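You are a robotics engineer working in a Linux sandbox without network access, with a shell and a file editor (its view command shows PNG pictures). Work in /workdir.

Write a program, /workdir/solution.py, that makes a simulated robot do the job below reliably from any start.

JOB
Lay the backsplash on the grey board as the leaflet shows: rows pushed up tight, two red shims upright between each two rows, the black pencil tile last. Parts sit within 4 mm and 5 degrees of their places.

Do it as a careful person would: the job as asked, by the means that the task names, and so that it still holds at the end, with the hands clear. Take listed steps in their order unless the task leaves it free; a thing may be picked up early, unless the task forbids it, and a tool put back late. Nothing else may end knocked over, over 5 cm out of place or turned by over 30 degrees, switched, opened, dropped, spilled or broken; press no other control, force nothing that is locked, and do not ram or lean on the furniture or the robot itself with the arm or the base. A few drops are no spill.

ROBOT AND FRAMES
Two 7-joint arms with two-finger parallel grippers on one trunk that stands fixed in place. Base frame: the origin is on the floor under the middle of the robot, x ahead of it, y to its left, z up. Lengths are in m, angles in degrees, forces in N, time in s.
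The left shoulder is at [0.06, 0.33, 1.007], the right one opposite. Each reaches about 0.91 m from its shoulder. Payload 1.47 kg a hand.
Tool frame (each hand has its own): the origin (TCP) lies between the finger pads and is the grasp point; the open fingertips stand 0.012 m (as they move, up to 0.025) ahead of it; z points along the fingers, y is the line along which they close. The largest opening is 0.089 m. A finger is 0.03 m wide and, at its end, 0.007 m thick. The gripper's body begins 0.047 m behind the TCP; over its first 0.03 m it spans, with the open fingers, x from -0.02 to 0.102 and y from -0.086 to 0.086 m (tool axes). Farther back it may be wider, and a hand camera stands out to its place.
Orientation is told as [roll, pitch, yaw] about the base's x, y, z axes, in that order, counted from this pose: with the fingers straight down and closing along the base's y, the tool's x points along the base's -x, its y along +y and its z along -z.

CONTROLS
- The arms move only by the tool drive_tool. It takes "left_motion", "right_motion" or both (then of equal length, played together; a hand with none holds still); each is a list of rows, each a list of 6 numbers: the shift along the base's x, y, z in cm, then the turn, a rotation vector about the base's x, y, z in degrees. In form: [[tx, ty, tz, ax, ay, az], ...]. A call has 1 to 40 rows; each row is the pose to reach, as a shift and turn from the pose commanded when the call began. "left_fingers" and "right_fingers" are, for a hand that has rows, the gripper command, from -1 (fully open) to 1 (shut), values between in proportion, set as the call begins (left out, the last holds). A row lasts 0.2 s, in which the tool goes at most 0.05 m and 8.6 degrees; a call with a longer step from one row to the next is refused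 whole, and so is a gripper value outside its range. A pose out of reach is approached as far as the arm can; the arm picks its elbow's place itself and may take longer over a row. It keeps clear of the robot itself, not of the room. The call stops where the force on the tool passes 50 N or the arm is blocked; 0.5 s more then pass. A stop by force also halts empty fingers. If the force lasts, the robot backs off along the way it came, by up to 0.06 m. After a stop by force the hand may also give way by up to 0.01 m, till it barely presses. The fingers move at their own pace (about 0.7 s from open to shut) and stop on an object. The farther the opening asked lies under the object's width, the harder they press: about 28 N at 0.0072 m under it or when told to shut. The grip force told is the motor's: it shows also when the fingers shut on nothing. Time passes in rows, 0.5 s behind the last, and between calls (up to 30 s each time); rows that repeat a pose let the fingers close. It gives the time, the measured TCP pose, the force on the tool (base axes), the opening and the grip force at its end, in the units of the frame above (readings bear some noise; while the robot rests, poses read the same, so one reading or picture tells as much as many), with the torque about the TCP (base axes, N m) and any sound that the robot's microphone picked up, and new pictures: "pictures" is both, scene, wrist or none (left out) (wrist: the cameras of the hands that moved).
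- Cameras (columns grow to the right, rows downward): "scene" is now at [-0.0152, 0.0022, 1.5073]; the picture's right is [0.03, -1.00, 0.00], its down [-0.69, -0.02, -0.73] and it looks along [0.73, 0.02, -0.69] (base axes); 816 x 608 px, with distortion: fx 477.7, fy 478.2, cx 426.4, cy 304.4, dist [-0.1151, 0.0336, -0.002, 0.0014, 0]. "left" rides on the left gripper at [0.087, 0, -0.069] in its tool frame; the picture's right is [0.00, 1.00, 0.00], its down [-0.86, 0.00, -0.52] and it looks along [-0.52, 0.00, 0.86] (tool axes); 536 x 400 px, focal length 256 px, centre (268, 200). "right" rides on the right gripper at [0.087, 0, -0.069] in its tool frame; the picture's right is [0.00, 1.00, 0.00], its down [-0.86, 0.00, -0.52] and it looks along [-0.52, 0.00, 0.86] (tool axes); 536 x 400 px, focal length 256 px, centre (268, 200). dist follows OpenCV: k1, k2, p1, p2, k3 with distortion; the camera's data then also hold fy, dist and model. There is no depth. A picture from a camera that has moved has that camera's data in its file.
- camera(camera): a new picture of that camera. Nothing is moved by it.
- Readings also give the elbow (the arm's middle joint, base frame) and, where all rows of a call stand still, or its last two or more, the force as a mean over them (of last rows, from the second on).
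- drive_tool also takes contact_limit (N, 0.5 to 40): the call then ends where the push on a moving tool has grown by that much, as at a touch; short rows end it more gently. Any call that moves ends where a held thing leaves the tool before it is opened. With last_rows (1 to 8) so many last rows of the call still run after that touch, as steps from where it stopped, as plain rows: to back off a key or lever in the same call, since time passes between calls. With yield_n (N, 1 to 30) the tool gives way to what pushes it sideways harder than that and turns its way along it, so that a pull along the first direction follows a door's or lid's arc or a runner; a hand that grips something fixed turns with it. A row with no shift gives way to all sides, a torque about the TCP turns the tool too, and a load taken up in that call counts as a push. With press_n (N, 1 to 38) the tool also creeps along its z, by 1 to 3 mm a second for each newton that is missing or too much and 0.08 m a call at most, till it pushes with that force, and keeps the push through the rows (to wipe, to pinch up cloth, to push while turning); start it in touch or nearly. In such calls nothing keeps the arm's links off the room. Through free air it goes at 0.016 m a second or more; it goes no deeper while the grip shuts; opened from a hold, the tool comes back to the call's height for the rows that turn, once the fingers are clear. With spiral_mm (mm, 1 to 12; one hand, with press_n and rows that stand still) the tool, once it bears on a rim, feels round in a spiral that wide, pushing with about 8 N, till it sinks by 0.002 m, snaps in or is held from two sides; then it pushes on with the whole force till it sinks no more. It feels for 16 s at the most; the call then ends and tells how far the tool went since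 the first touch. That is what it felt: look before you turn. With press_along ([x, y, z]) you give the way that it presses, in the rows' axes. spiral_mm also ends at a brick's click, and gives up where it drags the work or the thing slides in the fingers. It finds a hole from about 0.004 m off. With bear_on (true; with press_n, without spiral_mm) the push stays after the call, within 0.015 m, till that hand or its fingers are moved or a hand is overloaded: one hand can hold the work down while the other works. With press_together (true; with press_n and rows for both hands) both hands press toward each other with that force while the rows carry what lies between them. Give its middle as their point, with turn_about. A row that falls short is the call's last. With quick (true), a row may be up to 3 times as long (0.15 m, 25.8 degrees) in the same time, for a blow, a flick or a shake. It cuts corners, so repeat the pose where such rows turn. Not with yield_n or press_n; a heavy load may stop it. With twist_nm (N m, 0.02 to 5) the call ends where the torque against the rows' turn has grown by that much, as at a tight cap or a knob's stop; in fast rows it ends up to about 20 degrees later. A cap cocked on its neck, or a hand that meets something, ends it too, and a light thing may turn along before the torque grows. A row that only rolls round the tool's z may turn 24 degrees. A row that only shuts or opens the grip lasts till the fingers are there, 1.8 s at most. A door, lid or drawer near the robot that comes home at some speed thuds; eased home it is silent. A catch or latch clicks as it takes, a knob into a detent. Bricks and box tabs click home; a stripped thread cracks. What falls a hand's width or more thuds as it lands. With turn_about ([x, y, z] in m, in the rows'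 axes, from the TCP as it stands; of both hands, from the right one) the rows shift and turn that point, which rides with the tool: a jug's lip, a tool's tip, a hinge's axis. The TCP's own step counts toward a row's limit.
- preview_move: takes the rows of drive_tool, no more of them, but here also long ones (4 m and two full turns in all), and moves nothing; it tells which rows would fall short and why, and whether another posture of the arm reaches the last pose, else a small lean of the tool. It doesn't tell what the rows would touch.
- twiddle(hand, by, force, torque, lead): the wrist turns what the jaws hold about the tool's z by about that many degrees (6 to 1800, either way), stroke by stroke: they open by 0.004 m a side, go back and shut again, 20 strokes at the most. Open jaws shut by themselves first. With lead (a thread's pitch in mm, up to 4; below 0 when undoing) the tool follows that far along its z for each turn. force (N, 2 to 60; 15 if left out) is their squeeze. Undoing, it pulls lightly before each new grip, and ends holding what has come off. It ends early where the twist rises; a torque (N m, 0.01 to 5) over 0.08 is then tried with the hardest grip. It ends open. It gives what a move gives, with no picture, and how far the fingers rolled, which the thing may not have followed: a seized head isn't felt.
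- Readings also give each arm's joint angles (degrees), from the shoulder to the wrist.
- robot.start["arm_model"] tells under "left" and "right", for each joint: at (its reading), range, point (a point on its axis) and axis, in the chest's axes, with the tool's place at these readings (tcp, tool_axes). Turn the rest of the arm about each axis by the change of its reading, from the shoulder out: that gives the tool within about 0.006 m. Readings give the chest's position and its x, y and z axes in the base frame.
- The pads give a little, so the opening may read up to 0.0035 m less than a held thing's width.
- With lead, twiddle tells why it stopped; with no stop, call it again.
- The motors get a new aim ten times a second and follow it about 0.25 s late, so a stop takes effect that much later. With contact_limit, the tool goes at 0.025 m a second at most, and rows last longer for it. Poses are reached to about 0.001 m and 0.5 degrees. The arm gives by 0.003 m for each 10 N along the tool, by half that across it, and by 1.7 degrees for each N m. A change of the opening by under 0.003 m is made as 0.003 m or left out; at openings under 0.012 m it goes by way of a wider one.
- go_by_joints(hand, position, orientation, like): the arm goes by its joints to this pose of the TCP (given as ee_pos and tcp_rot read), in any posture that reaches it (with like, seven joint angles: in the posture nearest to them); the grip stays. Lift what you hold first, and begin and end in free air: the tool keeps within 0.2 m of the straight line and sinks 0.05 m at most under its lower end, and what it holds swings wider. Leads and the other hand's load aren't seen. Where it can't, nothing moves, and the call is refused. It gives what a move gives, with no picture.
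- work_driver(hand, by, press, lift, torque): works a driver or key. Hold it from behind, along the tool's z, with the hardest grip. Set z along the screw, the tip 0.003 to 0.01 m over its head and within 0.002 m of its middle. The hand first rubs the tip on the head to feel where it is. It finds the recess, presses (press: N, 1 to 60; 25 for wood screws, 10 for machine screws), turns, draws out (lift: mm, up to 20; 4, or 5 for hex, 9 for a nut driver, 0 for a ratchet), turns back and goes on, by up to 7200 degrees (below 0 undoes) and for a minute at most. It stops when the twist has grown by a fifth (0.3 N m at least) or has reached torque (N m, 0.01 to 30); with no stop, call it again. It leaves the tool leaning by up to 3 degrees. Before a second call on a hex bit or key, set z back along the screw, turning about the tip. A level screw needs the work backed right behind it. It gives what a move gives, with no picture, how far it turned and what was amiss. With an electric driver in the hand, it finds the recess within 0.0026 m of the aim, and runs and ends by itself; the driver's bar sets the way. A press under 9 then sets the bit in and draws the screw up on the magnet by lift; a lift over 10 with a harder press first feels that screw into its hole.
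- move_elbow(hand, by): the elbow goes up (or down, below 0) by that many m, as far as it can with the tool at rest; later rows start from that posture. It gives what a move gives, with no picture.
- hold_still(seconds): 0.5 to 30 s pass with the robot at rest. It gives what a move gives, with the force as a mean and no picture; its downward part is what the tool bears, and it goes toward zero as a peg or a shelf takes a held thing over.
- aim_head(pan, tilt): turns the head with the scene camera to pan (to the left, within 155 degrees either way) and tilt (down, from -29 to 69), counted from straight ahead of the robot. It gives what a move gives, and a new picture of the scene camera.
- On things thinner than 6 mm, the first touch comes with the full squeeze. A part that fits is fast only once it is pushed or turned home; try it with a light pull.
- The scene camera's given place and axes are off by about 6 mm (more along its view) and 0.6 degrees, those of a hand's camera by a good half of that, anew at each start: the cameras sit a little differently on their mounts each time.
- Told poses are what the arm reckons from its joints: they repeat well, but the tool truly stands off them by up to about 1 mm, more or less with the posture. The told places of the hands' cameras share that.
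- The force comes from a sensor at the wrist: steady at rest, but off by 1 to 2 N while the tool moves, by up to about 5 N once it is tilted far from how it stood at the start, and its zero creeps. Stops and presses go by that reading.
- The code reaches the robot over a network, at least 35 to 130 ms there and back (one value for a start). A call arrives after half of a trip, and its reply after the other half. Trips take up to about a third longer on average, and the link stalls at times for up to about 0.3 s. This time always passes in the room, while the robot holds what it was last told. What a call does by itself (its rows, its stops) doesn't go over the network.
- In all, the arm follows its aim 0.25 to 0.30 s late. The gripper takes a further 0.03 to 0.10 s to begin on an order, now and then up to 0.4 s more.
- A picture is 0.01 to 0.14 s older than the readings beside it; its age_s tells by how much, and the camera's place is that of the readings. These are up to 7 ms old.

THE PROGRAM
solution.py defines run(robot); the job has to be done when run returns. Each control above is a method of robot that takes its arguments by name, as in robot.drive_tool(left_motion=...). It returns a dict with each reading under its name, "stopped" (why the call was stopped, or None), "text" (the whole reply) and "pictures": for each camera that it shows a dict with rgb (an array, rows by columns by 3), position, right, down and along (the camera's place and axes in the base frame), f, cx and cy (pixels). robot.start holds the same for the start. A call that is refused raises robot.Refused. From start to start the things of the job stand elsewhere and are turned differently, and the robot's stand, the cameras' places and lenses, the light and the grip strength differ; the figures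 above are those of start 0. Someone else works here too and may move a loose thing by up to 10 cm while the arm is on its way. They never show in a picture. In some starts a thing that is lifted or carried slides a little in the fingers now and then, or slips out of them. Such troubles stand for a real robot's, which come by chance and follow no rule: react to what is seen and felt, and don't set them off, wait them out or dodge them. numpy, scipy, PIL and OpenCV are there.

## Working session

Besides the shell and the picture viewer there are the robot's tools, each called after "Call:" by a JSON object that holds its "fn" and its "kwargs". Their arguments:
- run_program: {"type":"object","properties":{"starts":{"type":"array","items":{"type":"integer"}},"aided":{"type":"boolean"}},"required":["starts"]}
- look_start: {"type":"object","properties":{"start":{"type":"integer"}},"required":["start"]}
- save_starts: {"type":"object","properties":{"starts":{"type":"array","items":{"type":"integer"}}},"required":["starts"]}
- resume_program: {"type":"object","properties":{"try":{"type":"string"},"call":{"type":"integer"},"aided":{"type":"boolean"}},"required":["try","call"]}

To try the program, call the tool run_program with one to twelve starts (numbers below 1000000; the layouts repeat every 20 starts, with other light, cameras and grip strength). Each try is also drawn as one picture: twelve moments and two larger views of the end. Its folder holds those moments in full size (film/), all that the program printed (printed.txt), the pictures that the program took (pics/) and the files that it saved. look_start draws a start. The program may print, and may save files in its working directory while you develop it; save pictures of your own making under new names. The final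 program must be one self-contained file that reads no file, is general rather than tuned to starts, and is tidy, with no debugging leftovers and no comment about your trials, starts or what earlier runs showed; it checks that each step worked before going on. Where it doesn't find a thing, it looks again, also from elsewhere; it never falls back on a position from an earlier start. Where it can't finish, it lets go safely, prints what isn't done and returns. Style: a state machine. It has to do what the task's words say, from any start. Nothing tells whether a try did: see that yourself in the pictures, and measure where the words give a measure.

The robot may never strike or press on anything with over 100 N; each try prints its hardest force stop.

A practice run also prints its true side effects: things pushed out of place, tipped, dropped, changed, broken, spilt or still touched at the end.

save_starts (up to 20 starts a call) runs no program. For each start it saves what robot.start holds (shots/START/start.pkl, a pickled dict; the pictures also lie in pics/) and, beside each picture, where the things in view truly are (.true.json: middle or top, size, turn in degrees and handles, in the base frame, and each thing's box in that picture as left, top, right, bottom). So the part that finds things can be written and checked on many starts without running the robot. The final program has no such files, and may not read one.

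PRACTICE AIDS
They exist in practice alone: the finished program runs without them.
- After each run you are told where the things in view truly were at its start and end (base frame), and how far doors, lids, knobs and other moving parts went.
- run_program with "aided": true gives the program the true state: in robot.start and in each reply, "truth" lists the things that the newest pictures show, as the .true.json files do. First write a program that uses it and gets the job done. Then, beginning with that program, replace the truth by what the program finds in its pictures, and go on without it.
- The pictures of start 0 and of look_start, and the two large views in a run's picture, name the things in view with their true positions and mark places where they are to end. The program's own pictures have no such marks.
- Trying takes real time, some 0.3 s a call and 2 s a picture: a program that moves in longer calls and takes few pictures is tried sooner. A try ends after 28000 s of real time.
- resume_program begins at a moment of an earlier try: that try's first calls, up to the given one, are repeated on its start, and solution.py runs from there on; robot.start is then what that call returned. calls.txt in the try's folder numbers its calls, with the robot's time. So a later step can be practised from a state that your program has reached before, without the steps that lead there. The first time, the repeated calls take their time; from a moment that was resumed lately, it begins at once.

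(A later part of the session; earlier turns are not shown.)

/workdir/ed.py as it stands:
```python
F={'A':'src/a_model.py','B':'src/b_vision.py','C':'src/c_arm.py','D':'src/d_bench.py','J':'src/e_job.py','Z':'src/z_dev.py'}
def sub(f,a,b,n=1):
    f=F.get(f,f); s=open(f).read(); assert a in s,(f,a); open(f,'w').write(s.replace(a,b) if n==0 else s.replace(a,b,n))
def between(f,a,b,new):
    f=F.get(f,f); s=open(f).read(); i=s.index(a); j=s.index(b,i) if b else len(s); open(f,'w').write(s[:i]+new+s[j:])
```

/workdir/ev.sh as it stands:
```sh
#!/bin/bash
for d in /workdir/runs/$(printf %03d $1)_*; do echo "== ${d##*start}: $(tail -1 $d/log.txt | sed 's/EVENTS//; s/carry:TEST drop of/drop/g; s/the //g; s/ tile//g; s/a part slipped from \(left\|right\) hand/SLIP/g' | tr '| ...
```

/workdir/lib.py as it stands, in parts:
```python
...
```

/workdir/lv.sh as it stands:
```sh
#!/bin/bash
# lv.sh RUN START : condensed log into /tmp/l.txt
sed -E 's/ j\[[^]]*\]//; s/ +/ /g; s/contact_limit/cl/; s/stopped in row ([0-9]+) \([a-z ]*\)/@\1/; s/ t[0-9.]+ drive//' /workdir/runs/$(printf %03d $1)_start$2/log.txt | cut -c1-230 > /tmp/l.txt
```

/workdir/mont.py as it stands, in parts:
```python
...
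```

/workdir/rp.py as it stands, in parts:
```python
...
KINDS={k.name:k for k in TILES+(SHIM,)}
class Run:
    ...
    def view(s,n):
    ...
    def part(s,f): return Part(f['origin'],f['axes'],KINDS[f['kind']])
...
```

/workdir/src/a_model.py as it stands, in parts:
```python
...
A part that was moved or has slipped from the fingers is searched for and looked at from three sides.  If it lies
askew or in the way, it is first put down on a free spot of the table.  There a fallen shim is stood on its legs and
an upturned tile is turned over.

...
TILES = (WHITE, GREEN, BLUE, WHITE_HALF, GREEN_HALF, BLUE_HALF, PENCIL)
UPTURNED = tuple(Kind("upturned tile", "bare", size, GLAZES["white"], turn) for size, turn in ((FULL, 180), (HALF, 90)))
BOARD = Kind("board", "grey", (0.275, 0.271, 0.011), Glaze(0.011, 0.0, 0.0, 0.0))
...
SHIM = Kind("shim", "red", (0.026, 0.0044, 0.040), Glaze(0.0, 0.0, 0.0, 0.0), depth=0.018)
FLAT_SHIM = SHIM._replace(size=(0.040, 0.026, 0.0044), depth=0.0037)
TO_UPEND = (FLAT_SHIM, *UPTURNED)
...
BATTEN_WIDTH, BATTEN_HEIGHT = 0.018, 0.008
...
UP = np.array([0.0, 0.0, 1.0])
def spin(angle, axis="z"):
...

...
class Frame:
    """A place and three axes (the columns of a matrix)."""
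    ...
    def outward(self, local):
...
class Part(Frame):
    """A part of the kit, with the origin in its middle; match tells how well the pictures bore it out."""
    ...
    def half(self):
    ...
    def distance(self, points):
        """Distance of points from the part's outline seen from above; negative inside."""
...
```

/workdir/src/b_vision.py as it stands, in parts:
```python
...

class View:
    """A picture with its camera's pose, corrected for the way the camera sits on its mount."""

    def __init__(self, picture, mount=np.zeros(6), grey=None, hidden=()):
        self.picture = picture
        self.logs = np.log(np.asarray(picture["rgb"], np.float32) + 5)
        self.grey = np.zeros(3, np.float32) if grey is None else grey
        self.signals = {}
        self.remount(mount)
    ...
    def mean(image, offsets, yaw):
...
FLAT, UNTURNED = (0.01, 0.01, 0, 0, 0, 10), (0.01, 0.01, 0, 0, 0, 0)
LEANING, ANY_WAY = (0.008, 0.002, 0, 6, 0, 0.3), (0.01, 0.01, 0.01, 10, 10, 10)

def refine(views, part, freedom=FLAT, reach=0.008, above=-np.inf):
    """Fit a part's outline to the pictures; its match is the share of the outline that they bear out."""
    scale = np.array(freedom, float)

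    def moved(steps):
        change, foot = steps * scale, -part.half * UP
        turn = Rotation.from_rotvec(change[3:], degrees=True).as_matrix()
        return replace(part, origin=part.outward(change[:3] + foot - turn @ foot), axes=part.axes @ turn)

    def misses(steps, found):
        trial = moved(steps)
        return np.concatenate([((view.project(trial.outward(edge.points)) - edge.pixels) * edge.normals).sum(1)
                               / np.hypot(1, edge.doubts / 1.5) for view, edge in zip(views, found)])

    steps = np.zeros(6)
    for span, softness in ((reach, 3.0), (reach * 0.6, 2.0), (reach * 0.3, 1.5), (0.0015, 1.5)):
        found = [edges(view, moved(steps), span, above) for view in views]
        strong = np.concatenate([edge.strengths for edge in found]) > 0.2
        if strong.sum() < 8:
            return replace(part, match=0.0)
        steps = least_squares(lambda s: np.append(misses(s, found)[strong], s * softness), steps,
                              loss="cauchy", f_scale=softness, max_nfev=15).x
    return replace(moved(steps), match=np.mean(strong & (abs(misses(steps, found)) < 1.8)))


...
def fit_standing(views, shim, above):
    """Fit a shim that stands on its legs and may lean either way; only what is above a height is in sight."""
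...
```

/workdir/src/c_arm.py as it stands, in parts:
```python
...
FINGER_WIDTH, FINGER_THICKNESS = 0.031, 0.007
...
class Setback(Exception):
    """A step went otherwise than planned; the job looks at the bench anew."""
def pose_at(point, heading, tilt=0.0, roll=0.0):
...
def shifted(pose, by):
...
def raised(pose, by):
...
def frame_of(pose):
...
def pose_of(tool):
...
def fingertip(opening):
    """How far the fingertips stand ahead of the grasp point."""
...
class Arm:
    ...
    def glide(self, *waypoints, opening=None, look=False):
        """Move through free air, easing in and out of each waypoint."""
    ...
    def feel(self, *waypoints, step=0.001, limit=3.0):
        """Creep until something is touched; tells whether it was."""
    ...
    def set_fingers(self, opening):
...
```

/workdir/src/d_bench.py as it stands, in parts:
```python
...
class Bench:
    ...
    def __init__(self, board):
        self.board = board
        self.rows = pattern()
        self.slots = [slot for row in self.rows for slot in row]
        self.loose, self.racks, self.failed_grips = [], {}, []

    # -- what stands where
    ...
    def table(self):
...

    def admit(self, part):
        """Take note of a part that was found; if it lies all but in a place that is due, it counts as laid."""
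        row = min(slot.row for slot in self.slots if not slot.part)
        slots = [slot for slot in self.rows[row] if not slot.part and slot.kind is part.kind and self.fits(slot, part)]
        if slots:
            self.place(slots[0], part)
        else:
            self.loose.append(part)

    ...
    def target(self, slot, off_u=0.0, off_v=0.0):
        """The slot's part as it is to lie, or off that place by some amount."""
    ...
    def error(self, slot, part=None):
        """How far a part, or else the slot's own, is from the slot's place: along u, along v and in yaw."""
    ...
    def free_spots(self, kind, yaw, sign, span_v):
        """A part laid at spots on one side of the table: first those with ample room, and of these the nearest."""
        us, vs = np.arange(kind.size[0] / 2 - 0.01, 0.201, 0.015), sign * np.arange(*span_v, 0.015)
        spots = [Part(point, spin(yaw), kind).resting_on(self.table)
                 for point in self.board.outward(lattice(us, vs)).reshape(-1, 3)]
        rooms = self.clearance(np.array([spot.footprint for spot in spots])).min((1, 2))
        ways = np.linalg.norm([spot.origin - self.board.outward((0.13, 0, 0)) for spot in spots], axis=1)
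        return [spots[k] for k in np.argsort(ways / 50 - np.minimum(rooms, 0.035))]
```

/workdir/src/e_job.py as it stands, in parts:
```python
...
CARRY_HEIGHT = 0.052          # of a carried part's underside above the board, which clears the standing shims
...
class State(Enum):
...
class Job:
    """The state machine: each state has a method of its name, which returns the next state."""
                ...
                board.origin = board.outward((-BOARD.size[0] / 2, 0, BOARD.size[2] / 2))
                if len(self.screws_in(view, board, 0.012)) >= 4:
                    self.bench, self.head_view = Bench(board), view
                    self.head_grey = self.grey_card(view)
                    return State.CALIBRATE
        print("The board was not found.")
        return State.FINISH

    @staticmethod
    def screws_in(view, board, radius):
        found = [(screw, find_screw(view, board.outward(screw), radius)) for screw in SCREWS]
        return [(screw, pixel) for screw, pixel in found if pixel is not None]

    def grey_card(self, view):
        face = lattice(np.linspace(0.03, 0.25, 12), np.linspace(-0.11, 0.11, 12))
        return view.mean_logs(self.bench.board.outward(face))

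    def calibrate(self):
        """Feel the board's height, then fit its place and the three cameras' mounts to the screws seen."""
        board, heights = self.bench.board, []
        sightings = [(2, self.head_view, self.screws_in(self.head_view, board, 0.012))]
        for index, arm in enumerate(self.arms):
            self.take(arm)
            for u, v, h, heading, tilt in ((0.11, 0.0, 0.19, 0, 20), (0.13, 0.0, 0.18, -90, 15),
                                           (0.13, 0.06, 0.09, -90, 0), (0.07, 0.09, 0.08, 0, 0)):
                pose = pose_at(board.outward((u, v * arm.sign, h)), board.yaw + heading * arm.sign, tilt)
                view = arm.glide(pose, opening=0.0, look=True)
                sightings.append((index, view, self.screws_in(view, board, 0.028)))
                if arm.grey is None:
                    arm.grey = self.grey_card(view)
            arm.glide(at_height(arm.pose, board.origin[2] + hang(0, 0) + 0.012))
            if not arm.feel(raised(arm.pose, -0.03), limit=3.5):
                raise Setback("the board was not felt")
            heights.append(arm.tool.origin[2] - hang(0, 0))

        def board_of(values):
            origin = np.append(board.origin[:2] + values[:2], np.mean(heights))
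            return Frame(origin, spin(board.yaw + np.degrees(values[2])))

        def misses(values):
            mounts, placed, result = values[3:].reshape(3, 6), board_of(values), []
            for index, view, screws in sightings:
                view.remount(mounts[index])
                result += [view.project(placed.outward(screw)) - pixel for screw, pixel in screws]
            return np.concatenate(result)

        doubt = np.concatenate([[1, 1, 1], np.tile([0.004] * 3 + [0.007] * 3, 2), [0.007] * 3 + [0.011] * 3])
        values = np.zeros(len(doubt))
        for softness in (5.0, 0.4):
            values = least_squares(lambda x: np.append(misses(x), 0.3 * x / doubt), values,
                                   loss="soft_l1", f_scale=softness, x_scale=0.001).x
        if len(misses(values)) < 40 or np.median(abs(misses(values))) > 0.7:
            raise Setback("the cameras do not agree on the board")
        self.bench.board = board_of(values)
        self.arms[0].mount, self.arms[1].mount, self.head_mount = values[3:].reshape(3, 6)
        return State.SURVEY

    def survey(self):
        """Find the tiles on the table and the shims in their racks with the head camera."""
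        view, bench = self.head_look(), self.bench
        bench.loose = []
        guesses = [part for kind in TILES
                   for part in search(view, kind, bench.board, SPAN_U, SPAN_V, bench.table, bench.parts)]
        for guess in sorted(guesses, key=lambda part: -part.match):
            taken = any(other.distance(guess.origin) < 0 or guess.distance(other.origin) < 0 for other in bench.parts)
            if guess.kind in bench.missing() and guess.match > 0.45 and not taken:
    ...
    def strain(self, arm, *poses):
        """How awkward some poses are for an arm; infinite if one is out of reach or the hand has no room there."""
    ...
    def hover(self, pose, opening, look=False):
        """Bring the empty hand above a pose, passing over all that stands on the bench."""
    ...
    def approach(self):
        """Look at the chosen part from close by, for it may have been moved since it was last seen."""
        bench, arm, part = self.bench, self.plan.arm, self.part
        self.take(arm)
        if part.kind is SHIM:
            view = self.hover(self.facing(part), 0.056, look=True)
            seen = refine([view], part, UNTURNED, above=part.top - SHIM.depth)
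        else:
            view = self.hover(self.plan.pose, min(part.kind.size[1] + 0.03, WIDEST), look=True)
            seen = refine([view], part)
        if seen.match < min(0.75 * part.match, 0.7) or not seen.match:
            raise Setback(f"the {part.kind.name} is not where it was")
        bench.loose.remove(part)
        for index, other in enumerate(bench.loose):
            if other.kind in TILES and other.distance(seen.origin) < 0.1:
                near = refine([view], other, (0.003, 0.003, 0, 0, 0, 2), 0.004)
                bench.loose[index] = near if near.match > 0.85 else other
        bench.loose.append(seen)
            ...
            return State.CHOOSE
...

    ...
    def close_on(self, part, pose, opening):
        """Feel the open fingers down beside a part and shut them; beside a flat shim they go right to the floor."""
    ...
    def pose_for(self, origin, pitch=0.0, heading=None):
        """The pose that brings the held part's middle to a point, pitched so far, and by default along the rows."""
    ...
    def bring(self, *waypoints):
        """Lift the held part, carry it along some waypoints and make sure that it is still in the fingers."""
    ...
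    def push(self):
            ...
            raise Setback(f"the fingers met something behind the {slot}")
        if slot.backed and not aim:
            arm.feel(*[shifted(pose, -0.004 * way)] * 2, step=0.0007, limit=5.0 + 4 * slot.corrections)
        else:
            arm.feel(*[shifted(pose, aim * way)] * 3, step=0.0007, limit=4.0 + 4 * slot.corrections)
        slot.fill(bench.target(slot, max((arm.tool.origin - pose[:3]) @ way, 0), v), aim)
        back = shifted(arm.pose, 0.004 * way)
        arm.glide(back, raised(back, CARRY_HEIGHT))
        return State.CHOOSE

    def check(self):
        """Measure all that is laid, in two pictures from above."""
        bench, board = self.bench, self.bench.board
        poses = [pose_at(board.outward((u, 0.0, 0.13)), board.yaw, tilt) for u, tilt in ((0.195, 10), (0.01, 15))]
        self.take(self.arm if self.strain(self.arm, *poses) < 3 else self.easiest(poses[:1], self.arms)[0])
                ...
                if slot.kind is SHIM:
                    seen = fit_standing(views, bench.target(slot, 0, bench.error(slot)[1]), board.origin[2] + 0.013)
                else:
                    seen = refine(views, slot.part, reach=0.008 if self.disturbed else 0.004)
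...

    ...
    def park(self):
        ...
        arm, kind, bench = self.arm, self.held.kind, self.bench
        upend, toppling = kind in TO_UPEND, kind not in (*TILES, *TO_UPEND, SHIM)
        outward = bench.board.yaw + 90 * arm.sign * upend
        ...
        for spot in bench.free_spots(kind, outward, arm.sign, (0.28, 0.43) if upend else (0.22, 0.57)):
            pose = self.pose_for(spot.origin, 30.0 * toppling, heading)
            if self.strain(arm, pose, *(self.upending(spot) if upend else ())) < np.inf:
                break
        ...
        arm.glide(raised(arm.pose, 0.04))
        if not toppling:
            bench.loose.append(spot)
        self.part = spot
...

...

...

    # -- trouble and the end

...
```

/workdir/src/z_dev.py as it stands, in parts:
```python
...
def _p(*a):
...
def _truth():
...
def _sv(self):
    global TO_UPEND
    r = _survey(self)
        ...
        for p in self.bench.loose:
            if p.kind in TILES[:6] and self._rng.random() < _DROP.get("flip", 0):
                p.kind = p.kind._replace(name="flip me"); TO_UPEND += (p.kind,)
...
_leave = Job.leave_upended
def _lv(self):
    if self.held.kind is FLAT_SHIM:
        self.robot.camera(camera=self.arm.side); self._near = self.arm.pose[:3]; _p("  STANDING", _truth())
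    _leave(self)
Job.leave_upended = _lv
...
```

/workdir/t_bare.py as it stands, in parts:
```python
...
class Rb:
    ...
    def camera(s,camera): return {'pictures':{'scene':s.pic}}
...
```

```bash
cd /workdir && a=$(grep -n '#473 ' /tmp/l.txt | cut -d: -f1); b=$(grep -n '#490 ' /tmp/l.txt | cut -d: -f1); sed -n "${a},${b}p" /tmp/l.txt | grep -v "^CHOOSE" | grep -v "^ #.* n[0-9]* .*w0.0[0-9]* $" | grep -v "check .* tile" | cut -c1-250; grep "examined" /tmp/l.txt | tail -12 | cut -c1-140 | awk 'NR%3==0';  ./lv.sh 16 7; a=$(grep -n '#650 ' /tmp/l.txt | cut -d: -f1); b=$(grep -n '#668 ' /tmp/l.txt | cut -d: -f1); sed -n "${a},${b}p" /tmp/l.txt | grep -v "^CHOOSE" | grep -v "^ #.* n[0-9]* .*w0.0[0-9]* $" | grep -v "check .* tile" | cut -c1-250
```

```text
 SETBACK TEST drop of shim
RECOVER [shim of row 3 at -110 mm]
SEEK [shim of row 3 at -110 mm]
 #477 camera
 #478 r n16 uvh[ 291.2 -316.1 100.1] rot[ -0.3 28.2 179.8] F[-0.1 -0.4 0.2] w0.0888 PIC 
 #479 r n6 uvh[ 211.1 -231.8 99.9] rot[ 0.2 28.1 -179.9] F[ 0.2 0.1 -0.1] w0.0888 PIC 
 #480 r n8 uvh[ 211.3 -401.2 100.3] rot[ 0.2 28.1 -179.8] F[ 0. 0.3 -0.4] w0.0888 PIC 
 examined [ 306. -316. -0.] -> ('shim uvh [ 294.2 -312.3 8.7] rpy [-8.5 -2.6 -0.8] m0.85', (0.0044, 0.04, 0.026)) | TRUE 
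APPROACH [None]
 #481 r n7 uvh[ 293.1 -307.4 87.5] rot[ 8.4 2.5 179.5] F[ 0.4 -0.1 -0.3] w0.0696 PIC 
 SETBACK the shim is not where it was
RECOVER [None]
SEEK [None]
 #484 camera
 #485 r n16 uvh[ 291.4 -316.6 100. ] rot[ 0. 28. -179.9] F[0.1 0.4 0.2] w0.0888 PIC 
 #486 r n6 uvh[ 210.6 -231.8 100.5] rot[ 0. 28. -179.9] F[-0.2 -0.1 0.1] w0.0888 PIC 
 #487 r n8 uvh[ 211.4 -401.4 99.8] rot[ 0.1 28. -179.8] F[-0.1 -0.1 0. ] w0.0888 PIC 
 examined [ 306. -316. -0.] -> ('shim uvh [ 294.5 -310.6 8. ] rpy [ 2.6 -3.1 0.5] m0.83', (0.0044, 0.04, 0.026)) | TRUE 
APPROACH [None]
 #488 r n6 uvh[ 293. -312. 87.3] rot[ -2.5 3.1 -179.4] F[-0.1 -0.2 0. ] w0.0696 PIC 
 SETBACK the shim is not where it was
RECOVER [None]
SEEK [None]
 examined [ 307. -336. -0.] -> ('shim uvh [ 294.2 -330.6 7.8] rpy [ 5.6 -2.6 0.6] m0.86', (0.0044, 0.04, 0.026)) | TRUE 
 examined [ 307. -336. -0.] -> ('shim uvh [ 294.4 -332.1 7.3] rpy [-6.9 -2.7 -0.1] m0.81', (0.0044, 0.04, 0.026)) | TRUE 
 examined [ 307. -336. -0.] -> ('shim uvh [ 293.5 -330. 7.3] rpy [ 7.8 -2.4 0.9] m0.86', (0.0044, 0.04, 0.026)) | TRUE 
 examined [ 307. -337. -0.] -> ('shim uvh [ 293.6 -331.9 7.6] rpy [-9.4 -2.7 -0.8] m0.86', (0.0044, 0.04, 0.026)) | TRUE 
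 #653 r n35 uvh[ 129.8 -293.6 23. ] rot[ -0.4 61.9 -90.3] F[ 0.7 -0.1 0.3] w0.0258 cl=2.5 @21: TOUCH
 #654 camera
 STANDING 
CHECK [None]
 #657 r n19 uvh[195.7 0.1 130. ] rot[ 0. 9.9 179.9] F[ 0.5 -0.6 -0.3] w0.0000 PIC 
 #658 r n8 uvh[ 9.2 -0.1 129.4] rot[ -0.2 15. 179.6] F[ 0.5 -0.3 -0.2] w0.0000 PIC 
 TRUE green tile [ 23.9 -28.3 4.8] 90.0 tilt 0
 check shim uvh [49.4 74. 21.7] rpy [ 8.6 -0. 90. ] m1.00 err [ -2.8 -36. 0. ]
 check shim uvh [ 51.1 -110.6 20. ] rpy [ 3.3 0.1 88. ] m1.00 err [-1.1 -0.6 -2. ]
CENTRE [shim of row 2 at +110 mm]
 #662 l n17 uvh[52.8 73.7 63.9] rot[ 0.2 0.3 -179.7] F[ 0.6 -0.1 1.1] w0.0405 cl=3.0 @13: TOUCH
 SETBACK the fingers met the shim of row 2 at +110 mm
RECOVER [shim of row 2 at +110 mm]
CHECK [shim of row 2 at +110 mm]
 #664 l n7 uvh[194.8 -0.2 130.1] rot[ 0.2 10.2 -179.6] F[ 0.8 -0.3 0.5] w0.0000 PIC 
 #665 l n8 uvh[ 9.3 0.4 129.6] rot[ 0.3 15.2 -179.7] F[ 0.9 -0.6 0.6] w0.0000 PIC 
 TRUE green tile [ 23.9 -28.3 4.8] 90.0 tilt 0
 check shim uvh [ 50.8 -110.1 20. ] rpy [ 3.8 0.1 86.4] m1.00 err [-1.4 -0.1 -3.6]
SEEK [shim of row 2 at +110 mm]
 #668 camera
```

```bash
cd /workdir && python3 - <<'E'
from ed import *
# quadratic prior
sub('B','''        steps = least_squares(lambda s: np.append(misses(s, found)[strong], s * softness), steps,
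                              loss="cauchy", f_scale=softness, max_nfev=15).x
''','''        steps = least_squares(lambda s: np.append(softened(misses(s, found)[strong] / softness), s), steps,
                              max_nfev=15).x
''')
sub('B','''class View:''','''def softened(misses):
    """Misses with the large ones shrunk, so that outliers weigh little in a sum of squares."""
    return np.sign(misses) * np.sqrt(np.log1p(misses ** 2))


class View:''')
sub('B','(0.008, 0.002, 0, 6, 0, 0.3)','(0.008, 0.001, 0, 8, 0, 1)')
# push
sub('J','''            arm.feel(*[shifted(pose, -0.004 * way)] * 2, step=0.0007, limit=5.0 + 4 * slot.corrections)
        else:
            arm.feel(*[shifted(pose, aim * way)] * 3, step=0.0007, limit=4.0 + 4 * slot.corrections)
''','''            arm.feel(*[shifted(pose, -0.001 * force * way)] * 2, step=0.0007, limit=force)
        else:
            arm.feel(*[shifted(pose, aim * way)] * 3, step=0.0007, limit=force)
''')
sub('J','''        if slot.backed and not aim:''','''        force = 5.0 + 2 * slot.corrections
        if slot.backed and not aim:''')
sub('J','''        back = shifted(arm.pose, 0.004 * way)
        arm.glide(back, raised(back, CARRY_HEIGHT))
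''','''        arm.glide(start, raised(start, CARRY_HEIGHT))
''')
# check
sub('J','for u, tilt in ((0.195, 10), (0.01, 15))]','for u, tilt in ((0.15, 0), (0.01, 15))]')
sub('J','''        """Measure all that is laid, in two pictures from above."""''','''        """Measure all that is laid, in two pictures from above; the first one shows the faces of the shims."""''')
sub('J','''                    seen = fit_standing(views, bench.target(slot, 0, bench.error(slot)[1]), board.origin[2] + 0.013)
''','''                    guess = bench.target(slot, 0, bench.error(slot)[1])
                    seen = fit_standing(views[:1], guess, board.origin[2] + 0.013)
''')
# doubted
sub('J','''        if seen.match < min(0.75 * part.match, 0.7) or not seen.match:
            raise Setback(f"the {part.kind.name} is not where it was")
''','''        if seen.match < min(0.75 * part.match, 0.7) or not seen.match:
            seen = part
            if not bench.confirmed(part):
                raise Setback(f"the {part.kind.name} is not where it was")
''')
sub('D','''        self.loose, self.racks, self.failed_grips = [], {}, []
''','''        self.loose, self.racks, self.failed_grips, self.doubted = [], {}, [], []
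''')
sub('D','''    def admit(self, part):''','''    def confirmed(self, part):
        """Take note of a doubt about a part; tells whether a search has just borne it out after the same doubt."""
        self.doubted.append(part.origin)
        return len(self.doubted) > 1 and np.linalg.norm(self.doubted[-2] - part.origin) < 0.008

    def admit(self, part):''')
sub('D','''        return [spots[k] for k in np.argsort(ways / 50 - np.minimum(rooms, 0.035))]
''','''        return [spots[k] for k in np.argsort(ways / 50 - np.minimum(rooms, 0.035))]

    def leaning_spots(self, sign):
        """The middles of shims that lean on the outside of a side batten, the farthest from loose parts first."""
        v, h = sign * (BOARD.size[1] / 2 + BATTEN_WIDTH + 0.003), SHIM.size[2] / 2 - BOARD.size[2]
        return sorted((self.board.outward((u, v, h)) for u in np.arange(0.03, 0.2, 0.01)),
                      key=lambda point: -min((part.distance(point) for part in self.loose), default=0))
''')
between('J','''    @staticmethod
    def upending(part):''','''    # -- trouble and the end''','''    @staticmethod
    def pinching(part):
        """The pose in which the fingers' corners hold a flat part by the end that its first axis points away from."""
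        axes = part.axes @ frame_of(pose_at(UP, 180, -25)).axes
        end = part.outward((0.0035 - part.half[0], 0, part.half[2] - part.kind.depth))
        return pose_of(Frame(end - axes @ (FINGER_WIDTH / 2, 0, fingertip(part.kind.size[1])), axes))

    @staticmethod
    def toppling(part):
        """A flat part swung over its end so far that it will fall onto its other face."""
        return Part(part.outward((-part.half[0], 0, part.half[0] + 0.025)), part.axes @ spin(110, "y"), part.kind)

    def pinch(self):
        """Take the parked part by one end."""
        pose, opening = self.pinching(self.part), self.part.kind.size[1] + 0.012
        self.hover(pose, opening)
        self.close_on(self.part, pose, opening)

    def leave_upended(self):
        arm, self.held = self.arm, None
        arm.set_fingers(arm.opening + 0.02)
        clear = raised(arm.pose, 0.08)
        arm.glide(clear, pose_at(clear[:3], clear[3]))

    def stand_up(self):
        """Lean a flat shim, legs down, on the outside of a batten, for by itself it hardly stays upright."""
        arm, bench, lean = self.arm, self.bench, 9.0
        self.pinch()
        for middle in bench.leaning_spots(arm.sign):
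            pose = self.pinching(Part(middle, self.part.axes @ spin(90 - lean, "y"), FLAT_SHIM))
            if self.strain(arm, pose) < np.inf:
                break
        else:
            raise Setback("the batten is out of reach")
        self.bring(raised(pose, 0.05))
        arm.glide(raised(pose, 0.025))
        if not arm.feel(raised(pose, -0.012), limit=2.5):
            raise Setback("the shim did not come to stand")
        self.leave_upended()
        bench.loose.append(Part(middle, bench.board.axes @ spin(lean * arm.sign, "x"), SHIM))
        return State.CHOOSE

    def turn_over(self):
        """Let an upturned tile topple onto its back from just above the table; it is then searched for anew."""
        self.pinch()
        self.bring(self.pinching(self.toppling(self.part)))
        self.leave_upended()
        return State.CHOOSE

''')
sub('J','''        upend, toppling = kind in TO_UPEND, kind not in (*TILES, *TO_UPEND, SHIM)''','''        upend, unsteady = kind in TO_UPEND, kind not in (*TILES, *TO_UPEND, SHIM)''')
sub('J','''            pose = self.pose_for(spot.origin, 30.0 * toppling, heading)
            if self.strain(arm, pose, *(self.upending(spot) if upend else ())) < np.inf:''','''            pose, next_holds = self.pose_for(spot.origin, 30.0 * unsteady, heading), (spot, self.toppling(spot))
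            if self.strain(arm, pose, *map(self.pinching, next_holds[:upend + (kind in UPTURNED)])) < np.inf:''')
sub('J','        if not toppling:\n','        if not unsteady:\n')
sub('A','''askew or in the way, it is first put down on a free spot of the table.  There a fallen shim is stood on its legs and
an upturned tile is turned over.''','''askew or in the way, it is first put down on a free spot of the table.  From there a fallen shim is stood up against
a batten, and an upturned tile is turned over.''')
sub('Z','''            if p.kind in TILES[:6] and''','''            if p.kind in TILES[3 * ("halves" in _DROP):6] and''')
sub('Z','''    global TO_UPEND''','''    global TO_UPEND, UPTURNED''')
E
python3 - <<'E'
from rp import *
p=Part(np.array([0.5,-0.3,0.7422]),spin(-90),FLAT_SHIM)
print(Job.pinching(p)); print(Job.pinching(Part(np.array([0.5,-0.1565,0.76]),p.axes@spin(81,'y'),FLAT_SHIM)))
for k in UPTURNED:
    p=Part(np.array([0.5,-0.3,0.745]),spin(-90),k); print(Job.pinching(p),Job.pinching(Job.toppling(p)))
E
grep -n "def bring" -A8 src/e_job.py
```

```text
[  0.5     -0.2868   0.7702  90.     -25.       0.    ]
[ 0.5    -0.1821  0.7774 90.     56.     -0.    ]
[  0.5     -0.2553   0.77    90.     -25.       0.    ] [ 0.5    -0.2863  0.856  90.     85.     -0.    ]
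[  0.5     -0.2828   0.77    90.     -25.       0.    ] [ 0.5    -0.3044  0.8026 90.     85.     -0.    ]
477:    def bring(self, *waypoints):
478-        """Lift the held part, carry it along some waypoints and make sure that it is still in the fingers."""
479-        arm = self.arm
480-        z = max(waypoints[-1][2], arm.pose[2] + 0.04)
481-        arm.glide(*(at_height(pose, z) for pose in (arm.pose, *waypoints)))
482-        if not arm.holds(self.held.kind.size[1]):
483-            raise Setback(f"the {self.held.kind.name} has left the fingers")
484-
485-    def let_go(self):
```

```bash
cd /workdir && python3 - <<'E'
from ed import *
sub('J','''            pose, next_holds = self.pose_for(spot.origin, 30.0 * unsteady, heading), (spot, self.toppling(spot))
            if self.strain(arm, pose, *map(self.pinching, next_holds[:upend + (kind in UPTURNED)])) < np.inf:''','''            pose = self.pose_for(spot.origin, 30.0 * unsteady, heading)
            later = [self.pinching(spot), self.pinching(self.toppling(spot))] if upend else []
            if self.strain(arm, pose, *later) < np.inf:''')
sub('Z','''    global TO_UPEND, UPTURNED''','''    global TO_UPEND''')
sub('Z','''        self.robot.camera(camera=self.arm.side); self._near = self.arm.pose[:3]; _p("  STANDING", _truth())
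    _leave(self)''','''        self.robot.camera(camera=self.arm.side); self._near = self.arm.pose[:3]; _p("  STANDING", _truth())
    _leave(self)''')
E
cat build.sh; ./build.sh "red=1,flip=0.3,halves=1" && python3 t_fit.py 2>&1 | tail -5; cat t_fit.py | head -30
```

```text
#!/bin/bash
# build.sh final | build.sh [drop rates, e.g. "tile=0.4,red=0.5,black=1"]
cd /workdir
if [ "$1" = final ]; then cat src/[a-y]_*.py > solution.py; else cat src/[a-z]_*.py | sed "s/dict(DROPS)/dict($1)/" > solution.py; fi
python3 -m py_compile solution.py && wc -l solution.py
1756 solution.py
Traceback (most recent call last):
  File "/workdir/t_fit.py", line 2, in <module>
    st=sys.argv[1].split(',')
       ~~~~~~~~^^^
IndexError: list index out of range
from rp import *
st=sys.argv[1].split(',')
for r in sys.argv[2:]:
  R=Run(r)
  for f in R.fits:
    if f['state'] not in st: continue
    n=f['views'][0]; v=R.view(n); p=R.part(f); q=refine([v],p,f['freedom'],f['reach'],f['above'])
    T=R.rec['views'][n]['truth']; s=''
    if T:
        t=min(T,key=lambda t:np.linalg.norm(t['centre']-q.origin))
        if np.linalg.norm(t['centre']-q.origin)<0.02: s='err %s %.1f'%(((q.origin-t['centre'])*1000).round(1),wrap(q.yaw-t['yaw'],90))
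    print(r,n,f['state'],R.pp(q),'was m%.2f'%f['out'][2],s)
```

```bash
cd /workdir && cat > t_re.py <<'E'
from rp import *
import collections
from multiprocessing import Pool
KINDS.update({k.name+str(k.size):k for k in UPTURNED})
def one(r):
    R=Run(r); out=[]; cache={}
    for f in R.fits:
        if f['kind'] not in KINDS or any(n not in R.file for n in f['views']) or f['out'][2]<0.6 or f['state']=='survey': continue
        if f['kind']=='shim' and (f['state']!='approach' or f['above']<0): continue
        if len(cache)>6: cache.clear()
        vs=[cache[n] if n in cache else cache.setdefault(n,R.view(n)) for n in f['views']]
        q=refine(vs,R.part(f),f['freedom'],f['reach'],f['above'])
        out.append((f['state'],f['kind'],np.linalg.norm(q.origin-f['out'][0])*1000,np.degrees(Rotation.from_matrix(q.axes.T@f['out'][1]).magnitude()),q.match-f['out'][2],r,f['views'][0]))
    return out
with Pool(6) as p: res=sum(p.map(one,sys.argv[1:]),[])
for st in sorted({r[0] for r in res}):
    a=np.array([r[2:5] for r in res if r[0]==st]); print(st,len(a),'shift p95 %.2f max %.1f'%(np.percentile(a[:,0],95),a[:,0].max()),'ang p95 %.2f max %.1f'%(np.percentile(a[:,1],95),a[:,1].max()),'dmatch min %.2f mean %.3f'%(a[:,2].min(),a[:,2].mean()))
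for r in sorted(res,key=lambda r:r[4])[:6]: print(r)
E
nproc; python3 t_re.py 15.10 15.11 15.12 16.15 16.17 16.16
```

```text
2
approach 379 shift p95 0.04 max 0.9 ang p95 0.01 max 0.6 dmatch min -0.11 mean -0.000
check 568 shift p95 0.00 max 3.1 ang p95 0.00 max 0.1 dmatch min -0.07 mean 0.000
inspect 68 shift p95 0.01 max 0.1 ang p95 0.01 max 0.0 dmatch min -0.01 mean 0.000
seek 262 shift p95 0.01 max 1.3 ang p95 0.04 max 0.6 dmatch min -0.00 mean -0.000
('approach', 'pencil tile', np.float64(0.10557342822113641), np.float64(0.5818230561489587), np.float64(-0.11111111111111105), '15.11', 53)
('check', 'blue tile', np.float64(0.12916340245477764), np.float64(0.012931735104937189), np.float64(-0.07272727272727275), '15.11', 470)
('approach', 'pencil tile', np.float64(0.04986998283197274), np.float64(0.1757786585604887), np.float64(-0.03125), '16.17', 279)
('approach', 'blue tile', np.float64(0.04668251705610691), np.float64(0.11972843148680741), np.float64(-0.013157894736842146), '16.17', 267)
('check', 'blue half tile', np.float64(0.013072073629375205), np.float64(0.05478294093871104), np.float64(-0.0119760479041916), '15.10', 246)
('inspect', 'green tile', np.float64(0.0030084257976853795), np.float64(0.0016216954749076321), np.float64(-0.009090909090909038), '16.17', 611)
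```

Call:
{"fn": "run_program", "kwargs": {"starts": [1,3,4,5], "aided": true}}

```text
start 1: the program ran to its end; ended at 2636 s after 1053 calls; force stops 1, the hardest at 50 N; side effects: none; picture: runs/017_start1/film.png
truly, at the start (base frame, m): white tile middle [0.34, 0.329, 0.745], turned -8.0 degrees; green tile middle [0.321, -0.181, 0.745], turned 0.0 degrees; blue half tile middle [0.417, -0.204, 0.745], turned -88.0 degrees; green half tile middle [0.46, 0.49, 0.745], turned -2.0 degrees; white tile middle [0.483, 0.413, 0.745], turned -2.0 degrees; white tile middle [0.36, 0.538, 0.745], turned 19.0 degrees; tile shim middle [0.615, 0.462, 0.764], turned -90.0 degrees; tile shim middle [0.615, -0.118, 0.764], turned -90.0 degrees; blue tile middle [0.516, -0.289, 0.745], turned 11.0 degrees; white tile middle [0.323, 0.41, 0.745], turned 6.0 degrees; green half tile middle [0.512, -0.203, 0.745], turned 159.0 degrees; tile shim middle [0.615, 0.4, 0.764], turned -90.0 degrees; tile shim middle [0.615, -0.18, 0.764], turned -90.0 degrees; white half tile middle [0.546, 0.509, 0.745], turned 4.0 degrees; blue tile middle [0.332, -0.292, 0.745], turned 11.0 degrees; white tile middle [0.496, 0.321, 0.745], turned 14.0 degrees
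truly, at the end (base frame, m): white tile middle [0.345, 0.192, 0.756], turned -90.0 degrees; green tile middle [0.345, 0.083, 0.756], turned 90.0 degrees; blue half tile middle [0.345, 0.0, 0.756], turned 0.0 degrees; green half tile middle [0.399, 0.219, 0.756], turned -90.0 degrees; white tile middle [0.399, 0.137, 0.756], turned -90.0 degrees; white tile middle [0.51, 0.027, 0.756], turned -90.0 degrees; tile shim middle [0.481, 0.22, 0.771], turned 90.0 degrees; tile shim middle [0.372, 0.0, 0.771], turned -90.0 degrees; blue tile middle [0.453, 0.193, 0.756], turned 90.0 degrees; white tile middle [0.453, 0.082, 0.756], turned -90.0 degrees; green half tile middle [0.453, -0.001, 0.756], turned -90.0 degrees; tile shim middle [0.426, 0.22, 0.771], turned -90.0 degrees; tile shim middle [0.511, 0.281, 0.751], turned 0.0 degrees; white half tile middle [0.508, 0.22, 0.756], turned -90.0 degrees; blue tile middle [0.516, 0.138, 0.756], turned 90.0 degrees; white tile middle [0.399, 0.028, 0.756], turned -90.0 degrees
Not done: the shim of row 4 at -110 mm is missing; the pencil tile of row 5 at +0 mm is missing; the blue tile of row 4 at +28 mm is off its place.
calls 1053 t 2635.8 setbacks 31

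start 3: the program ran to its end; ended at 1983 s after 786 calls; force stops 1, the hardest at 50 N; side effects: none; picture: runs/017_start3/film.png
truly, at the start (base frame, m): white tile middle [0.439, 0.129, 0.745], turned 6.0 degrees; green tile middle [0.455, -0.395, 0.745], turned -2.0 degrees; blue half tile middle [0.563, -0.415, 0.745], turned -19.0 degrees; green half tile middle [0.552, 0.335, 0.745], turned -19.0 degrees; white tile middle [0.582, 0.21, 0.745], turned 14.0 degrees; white tile middle [0.434, 0.315, 0.745], turned 16.0 degrees; tile shim middle [0.715, 0.262, 0.764], turned -90.0 degrees; tile shim middle [0.715, -0.318, 0.764], turned -90.0 degrees; blue tile middle [0.574, -0.517, 0.745], turned -4.0 degrees; white tile middle [0.431, 0.216, 0.745], turned -2.0 degrees; green half tile middle [0.635, -0.415, 0.745], turned -2.0 degrees; tile shim middle [0.715, 0.2, 0.764], turned -90.0 degrees; tile shim middle [0.715, -0.38, 0.764], turned -90.0 degrees; white half tile middle [0.633, 0.291, 0.745], turned 4.0 degrees; blue tile middle [0.438, -0.484, 0.745], turned 7.0 degrees; white tile middle [0.571, 0.097, 0.745], turned 8.0 degrees
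truly, at the end (base frame, m): white tile middle [0.445, -0.009, 0.756], turned -90.0 degrees; green tile middle [0.445, -0.118, 0.756], turned 90.0 degrees; blue half tile middle [0.445, -0.201, 0.756], turned 90.0 degrees; green half tile middle [0.499, 0.019, 0.756], turned -90.0 degrees; white tile middle [0.499, -0.063, 0.756], turned -90.0 degrees; white tile middle [0.561, -0.118, 0.756], turned -90.0 degrees; tile shim middle [0.638, 0.115, 0.748], turned -101.0 degrees; tile shim middle [0.617, -0.268, 0.747], turned 166.0 degrees; blue tile middle [0.574, -0.517, 0.745], turned -4.0 degrees; white tile middle [0.499, -0.173, 0.756], turned -89.0 degrees; green half tile middle [0.556, -0.199, 0.756], turned 90.0 degrees; tile shim middle [0.472, 0.019, 0.771], turned -90.0 degrees; tile shim middle [0.472, -0.201, 0.771], turned -89.0 degrees; white half tile middle [0.633, 0.291, 0.745], turned 4.0 degrees; blue tile middle [0.556, -0.007, 0.756], turned 90.0 degrees; white tile middle [0.571, 0.097, 0.745], turned 8.0 degrees
Not done: the shim of row 3 at +110 mm is missing; the shim of row 3 at -110 mm is missing; the white half tile of row 4 at +110 mm is missing; the blue tile of row 4 at +28 mm is missing; the white tile of row 4 at -82 mm is missing; the shim of row 4 at +110 mm is missing; the shim of row 4 at -110 mm is missing; the pencil tile of row 5 at +0 mm is missing; the white tile of row 3 at -28 mm is off its place.
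calls 786 t 1982.5 setbacks 31

start 4: the program ran to its end; ended at 280 s after 110 calls; force stops 0; side effects: none; picture: runs/017_start4/film.png
truly, at the start (base frame, m): white tile middle [0.351, 0.124, 0.745], turned -2.0 degrees; green tile middle [0.347, -0.367, 0.745], turned -21.0 degrees; blue half tile middle [0.47, -0.372, 0.745], turned 5.0 degrees; green half tile middle [0.446, 0.294, 0.745], turned 20.0 degrees; white tile middle [0.499, 0.203, 0.745], turned 2.0 degrees; white tile middle [0.328, 0.315, 0.745], turned -16.0 degrees; tile shim middle [0.615, 0.262, 0.764], turned -90.0 degrees; tile shim middle [0.615, -0.318, 0.764], turned -90.0 degrees; blue tile middle [0.519, -0.504, 0.745], turned 2.0 degrees; white tile middle [0.34, 0.21, 0.745], turned -3.0 degrees; green half tile middle [0.545, -0.422, 0.745], turned -17.0 degrees; tile shim middle [0.615, 0.2, 0.764], turned -90.0 degrees; tile shim middle [0.615, -0.38, 0.764], turned -90.0 degrees; white half tile middle [0.526, 0.282, 0.745], turned 6.0 degrees; blue tile middle [0.372, -0.474, 0.745], turned -8.0 degrees; white tile middle [0.517, 0.095, 0.745], turned 2.0 degrees
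truly, at the end (base frame, m): white tile middle [0.356, -0.007, 0.756], turned -90.0 degrees; green tile middle [0.355, -0.117, 0.756], turned 90.0 degrees; blue half tile middle [0.465, -0.346, 0.765], turned -92.0 degrees; green half tile middle [0.451, 0.354, 0.745], turned 19.0 degrees; white tile middle [0.499, 0.203, 0.745], turned 2.0 degrees; white tile middle [0.328, 0.315, 0.745], turned -16.0 degrees; tile shim middle [0.615, 0.262, 0.764], turned -90.0 degrees; tile shim middle [0.615, -0.318, 0.764], turned -90.0 degrees; blue tile middle [0.519, -0.504, 0.745], turned 2.0 degrees; white tile middle [0.34, 0.21, 0.745], turned -3.0 degrees; green half tile middle [0.545, -0.422, 0.745], turned -17.0 degrees; tile shim middle [0.615, 0.2, 0.764], turned -90.0 degrees; tile shim middle [0.615, -0.38, 0.764], turned -90.0 degrees; white half tile middle [0.526, 0.282, 0.745], turned 6.0 degrees; blue tile middle [0.372, -0.474, 0.745], turned -8.0 degrees; white tile middle [0.517, 0.095, 0.745], turned 2.0 degrees
No blue half tile is in sight and in reach.
Not done: the blue half tile of row 1 at -110 mm is missing; the green half tile of row 2 at +110 mm is missing; the white tile of row 2 at +28 mm is missing; the white tile of row 2 at -82 mm is missing; the shim of row 2 at +110 mm is missing; the shim of row 2 at -110 mm is missing; the blue tile of row 3 at +82 mm is missing; the white tile of row 3 at -28 mm is missing; the green half tile of row 3 at -110 mm is missing; the shim of row 3 at +110 mm is missing; the shim of row 3 at -110 mm is missing; the white half tile of row 4 at +110 mm is missing; the blue tile of row 4 at +28 mm is missing; the white tile of row 4 at -82 mm is missing; the shim of row 4 at +110 mm is missing; the shim of row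 4 at -110 mm is missing; the pencil tile of row 5 at +0 mm is missing; the white tile of row 1 at +82 mm is off its place; the green tile of row 1 at -28 mm is off its place.
calls 110 t 280.4 setbacks 1

start 5: the program ran to its end; ended at 1365 s after 527 calls; force stops 0; side effects: none; picture: runs/017_start5/film.png
truly, at the start (base frame, m): white tile middle [0.484, 0.155, 0.745], turned -3.0 degrees; green tile middle [0.497, -0.327, 0.745], turned 153.0 degrees; blue half tile middle [0.609, -0.29, 0.745], turned 3.0 degrees; green half tile middle [0.614, 0.336, 0.745], turned -5.0 degrees; white tile middle [0.63, 0.255, 0.745], turned 12.0 degrees; white tile middle [0.508, 0.388, 0.745], turned -14.0 degrees; tile shim middle [0.765, 0.312, 0.764], turned -90.0 degrees; tile shim middle [0.765, -0.268, 0.764], turned -90.0 degrees; blue tile middle [0.661, -0.45, 0.745], turned -12.0 degrees; white tile middle [0.498, 0.264, 0.745], turned 5.0 degrees; green half tile middle [0.68, -0.359, 0.745], turned -1.0 degrees; tile shim middle [0.765, 0.25, 0.764], turned -90.0 degrees; tile shim middle [0.765, -0.33, 0.764], turned -90.0 degrees; white half tile middle [0.688, 0.354, 0.745], turned -7.0 degrees; blue tile middle [0.521, -0.468, 0.745], turned 19.0 degrees; white tile middle [0.646, 0.163, 0.745], turned 0.0 degrees
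truly, at the end (base frame, m): white tile middle [0.484, 0.155, 0.745], turned -3.0 degrees; green tile middle [0.495, -0.066, 0.756], turned -90.0 degrees; blue half tile middle [0.495, -0.151, 0.756], turned 90.0 degrees; green half tile middle [0.622, 0.313, 0.765], turned -94.0 degrees; white tile middle [0.555, -0.015, 0.756], turned -90.0 degrees; white tile middle [0.508, 0.388, 0.745], turned -14.0 degrees; tile shim middle [0.765, 0.312, 0.764], turned -90.0 degrees; tile shim middle [0.499, -0.2, 0.755], turned -179.0 degrees; blue tile middle [0.661, -0.45, 0.745], turned -12.0 degrees; white tile middle [0.552, -0.123, 0.756], turned -89.0 degrees; green half tile middle [0.55, 0.07, 0.756], turned 90.0 degrees; tile shim middle [0.765, 0.25, 0.764], turned -90.0 degrees; tile shim middle [0.765, -0.33, 0.764], turned -90.0 degrees; white half tile middle [0.688, 0.354, 0.745], turned -7.0 degrees; blue tile middle [0.521, -0.468, 0.745], turned 19.0 degrees; white tile middle [0.495, 0.041, 0.756], turned -90.0 degrees
Not done: the shim of row 2 at +110 mm is missing; the shim of row 2 at -110 mm is missing; the blue tile of row 3 at +82 mm is missing; the white tile of row 3 at -28 mm is missing; the green half tile of row 3 at -110 mm is missing; the shim of row 3 at +110 mm is missing; the shim of row 3 at -110 mm is missing; the white half tile of row 4 at +110 mm is missing; the blue tile of row 4 at +28 mm is missing; the white tile of row 4 at -82 mm is missing; the shim of row 4 at +110 mm is missing; the shim of row 4 at -110 mm is missing; the pencil tile of row 5 at +0 mm is missing; the white tile of row 2 at +28 mm is off its place.
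calls 527 t 1365.0 setbacks 31
```

```bash
cd /workdir; ./ev.sh 17; for s in 1 3 4 5; do echo "== $s"; grep -h "STANDING" runs/017_start$s/log.txt | head -6 | cut -c1-120; done
```

```text
== 1:  91:carry:SLIP|140:drop shim|174:drop shim|190:PARK|202:STAND_UP|205:approach:shim is not where it was|212:FREE|213:grip:right arm fell short of its aim|214:recover:right arm fell short of its aim|221:FREE|229:PARK|240:STAND_UP|321:drop shim|337:PARK|349:STAND_UP|355:grip:fingers missed shim|363:FREE|364:grip:right arm was stopped: stopped in row 5 (right hand): th|371:FREE|373:grip:fingers met something beside shim|(moreFREE )| 382:grip:fingers met something beside shim|397:PARK|408:STAND_UP|434:drop shim|(moredrop shim )| (morePARK )| 548:grip:fingers missed shim|561:park:SLIP|(moreSTAND_UP )| 591:approach:shim is not where it was|623:grip:fingers missed shim|635:park:SLIP|668:grip:fingers missed shim|(moregrip:fingers missed shim )| 749:approach:shim is not where it was|781:approach:shim is not where it was|870:stand_up:SLIP|982:park:SLIP|1050:grip:fingers missed shim|
== 3:  49:grip:fingers met something beside green|139:drop shim|146:FREE|155:PARK|167:STAND_UP|170:approach:shim is not where it was|184:FREE|194:PARK|205:STAND_UP|211:grip:fingers missed shim|227:PARK|238:STAND_UP|265:drop shim|272:approach:shim is not where it was|285:FREE|287:approach:shim is not where it was|298:free:left arm fell short of its aim|313:PARK|(morePARK )| 340:STAND_UP|343:approach:shim is not where it was|(moreSTAND_UP )| 375:grip:fingers missed shim|484:drop shim|(moreapproach:shim is not where it was )| 527:FREE|554:grip:fingers missed shim|(moreFREE )| 598:drop shim|649:grip:fingers met something beside shim|658:grip:fingers met something beside shim|669:grip:fingers met something beside shim|677:grip:right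 arm fell short of its aim|678:recover:right arm fell short of its aim|687:grip:fingers met something beside shim|(moregrip:fingers met something beside shim )| 715:grip
== 4:  28:PARK|36:TURN_OVER|40:grip:fingers met something beside flip me|54:SEEK|67:SEEK|76:SEEK|96:SHIFT|
== 5:  27:PARK|33:turn_over:left arm was stopped: stopped in row 21 (left hand):|45:SEEK|54:SEEK|63:SEEK|82:SHIFT|143:carry:SLIP|158:SEEK|(moreSEEK )| 223:drop shim|236:FREE|241:grip:SLIP|257:PARK|268:STAND_UP|284:approach:shim is not where it was|291:FREE|293:grip:fingers met something beside shim|300:FREE|302:grip:fingers met something beside shim|309:FREE|311:grip:fingers met something beside shim|(moreFREE )| 321:grip:fingers met something beside shim|(moregrip:fingers met something beside shim )| 524:grip:fingers met something beside shim|
== 1
  STANDING tile shim [ 190.6 -157.3    8.9] y180 t9.0
  STANDING tile shim [ 190.6 -156.3    8.9] y-180 t9.0
  STANDING tile shim [ 190.6 -157.3    8.9] y0 t9.0
  STANDING tile shim [ 189.6 -156.3    8.9] y0 t9.0
  STANDING tile shim [ 30.  157.4   8.9] y0 t9.0
  STANDING tile shim [ 29.  157.4   8.9] y0 t9.0
== 3
  STANDING tile shim [ 190.6 -158.     9.5] y-180 t9.0
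  STANDING tile shim [ 190.6 -158.     9.5] y-180 t9.0
  STANDING tile shim [ 190.7 -157.     9.5] y-180 t9.0
  STANDING 
  STANDING 
  STANDING 
== 4
== 5
  STANDING tile shim [  29.6 -157.2   11.1] y-180 t9.0
```

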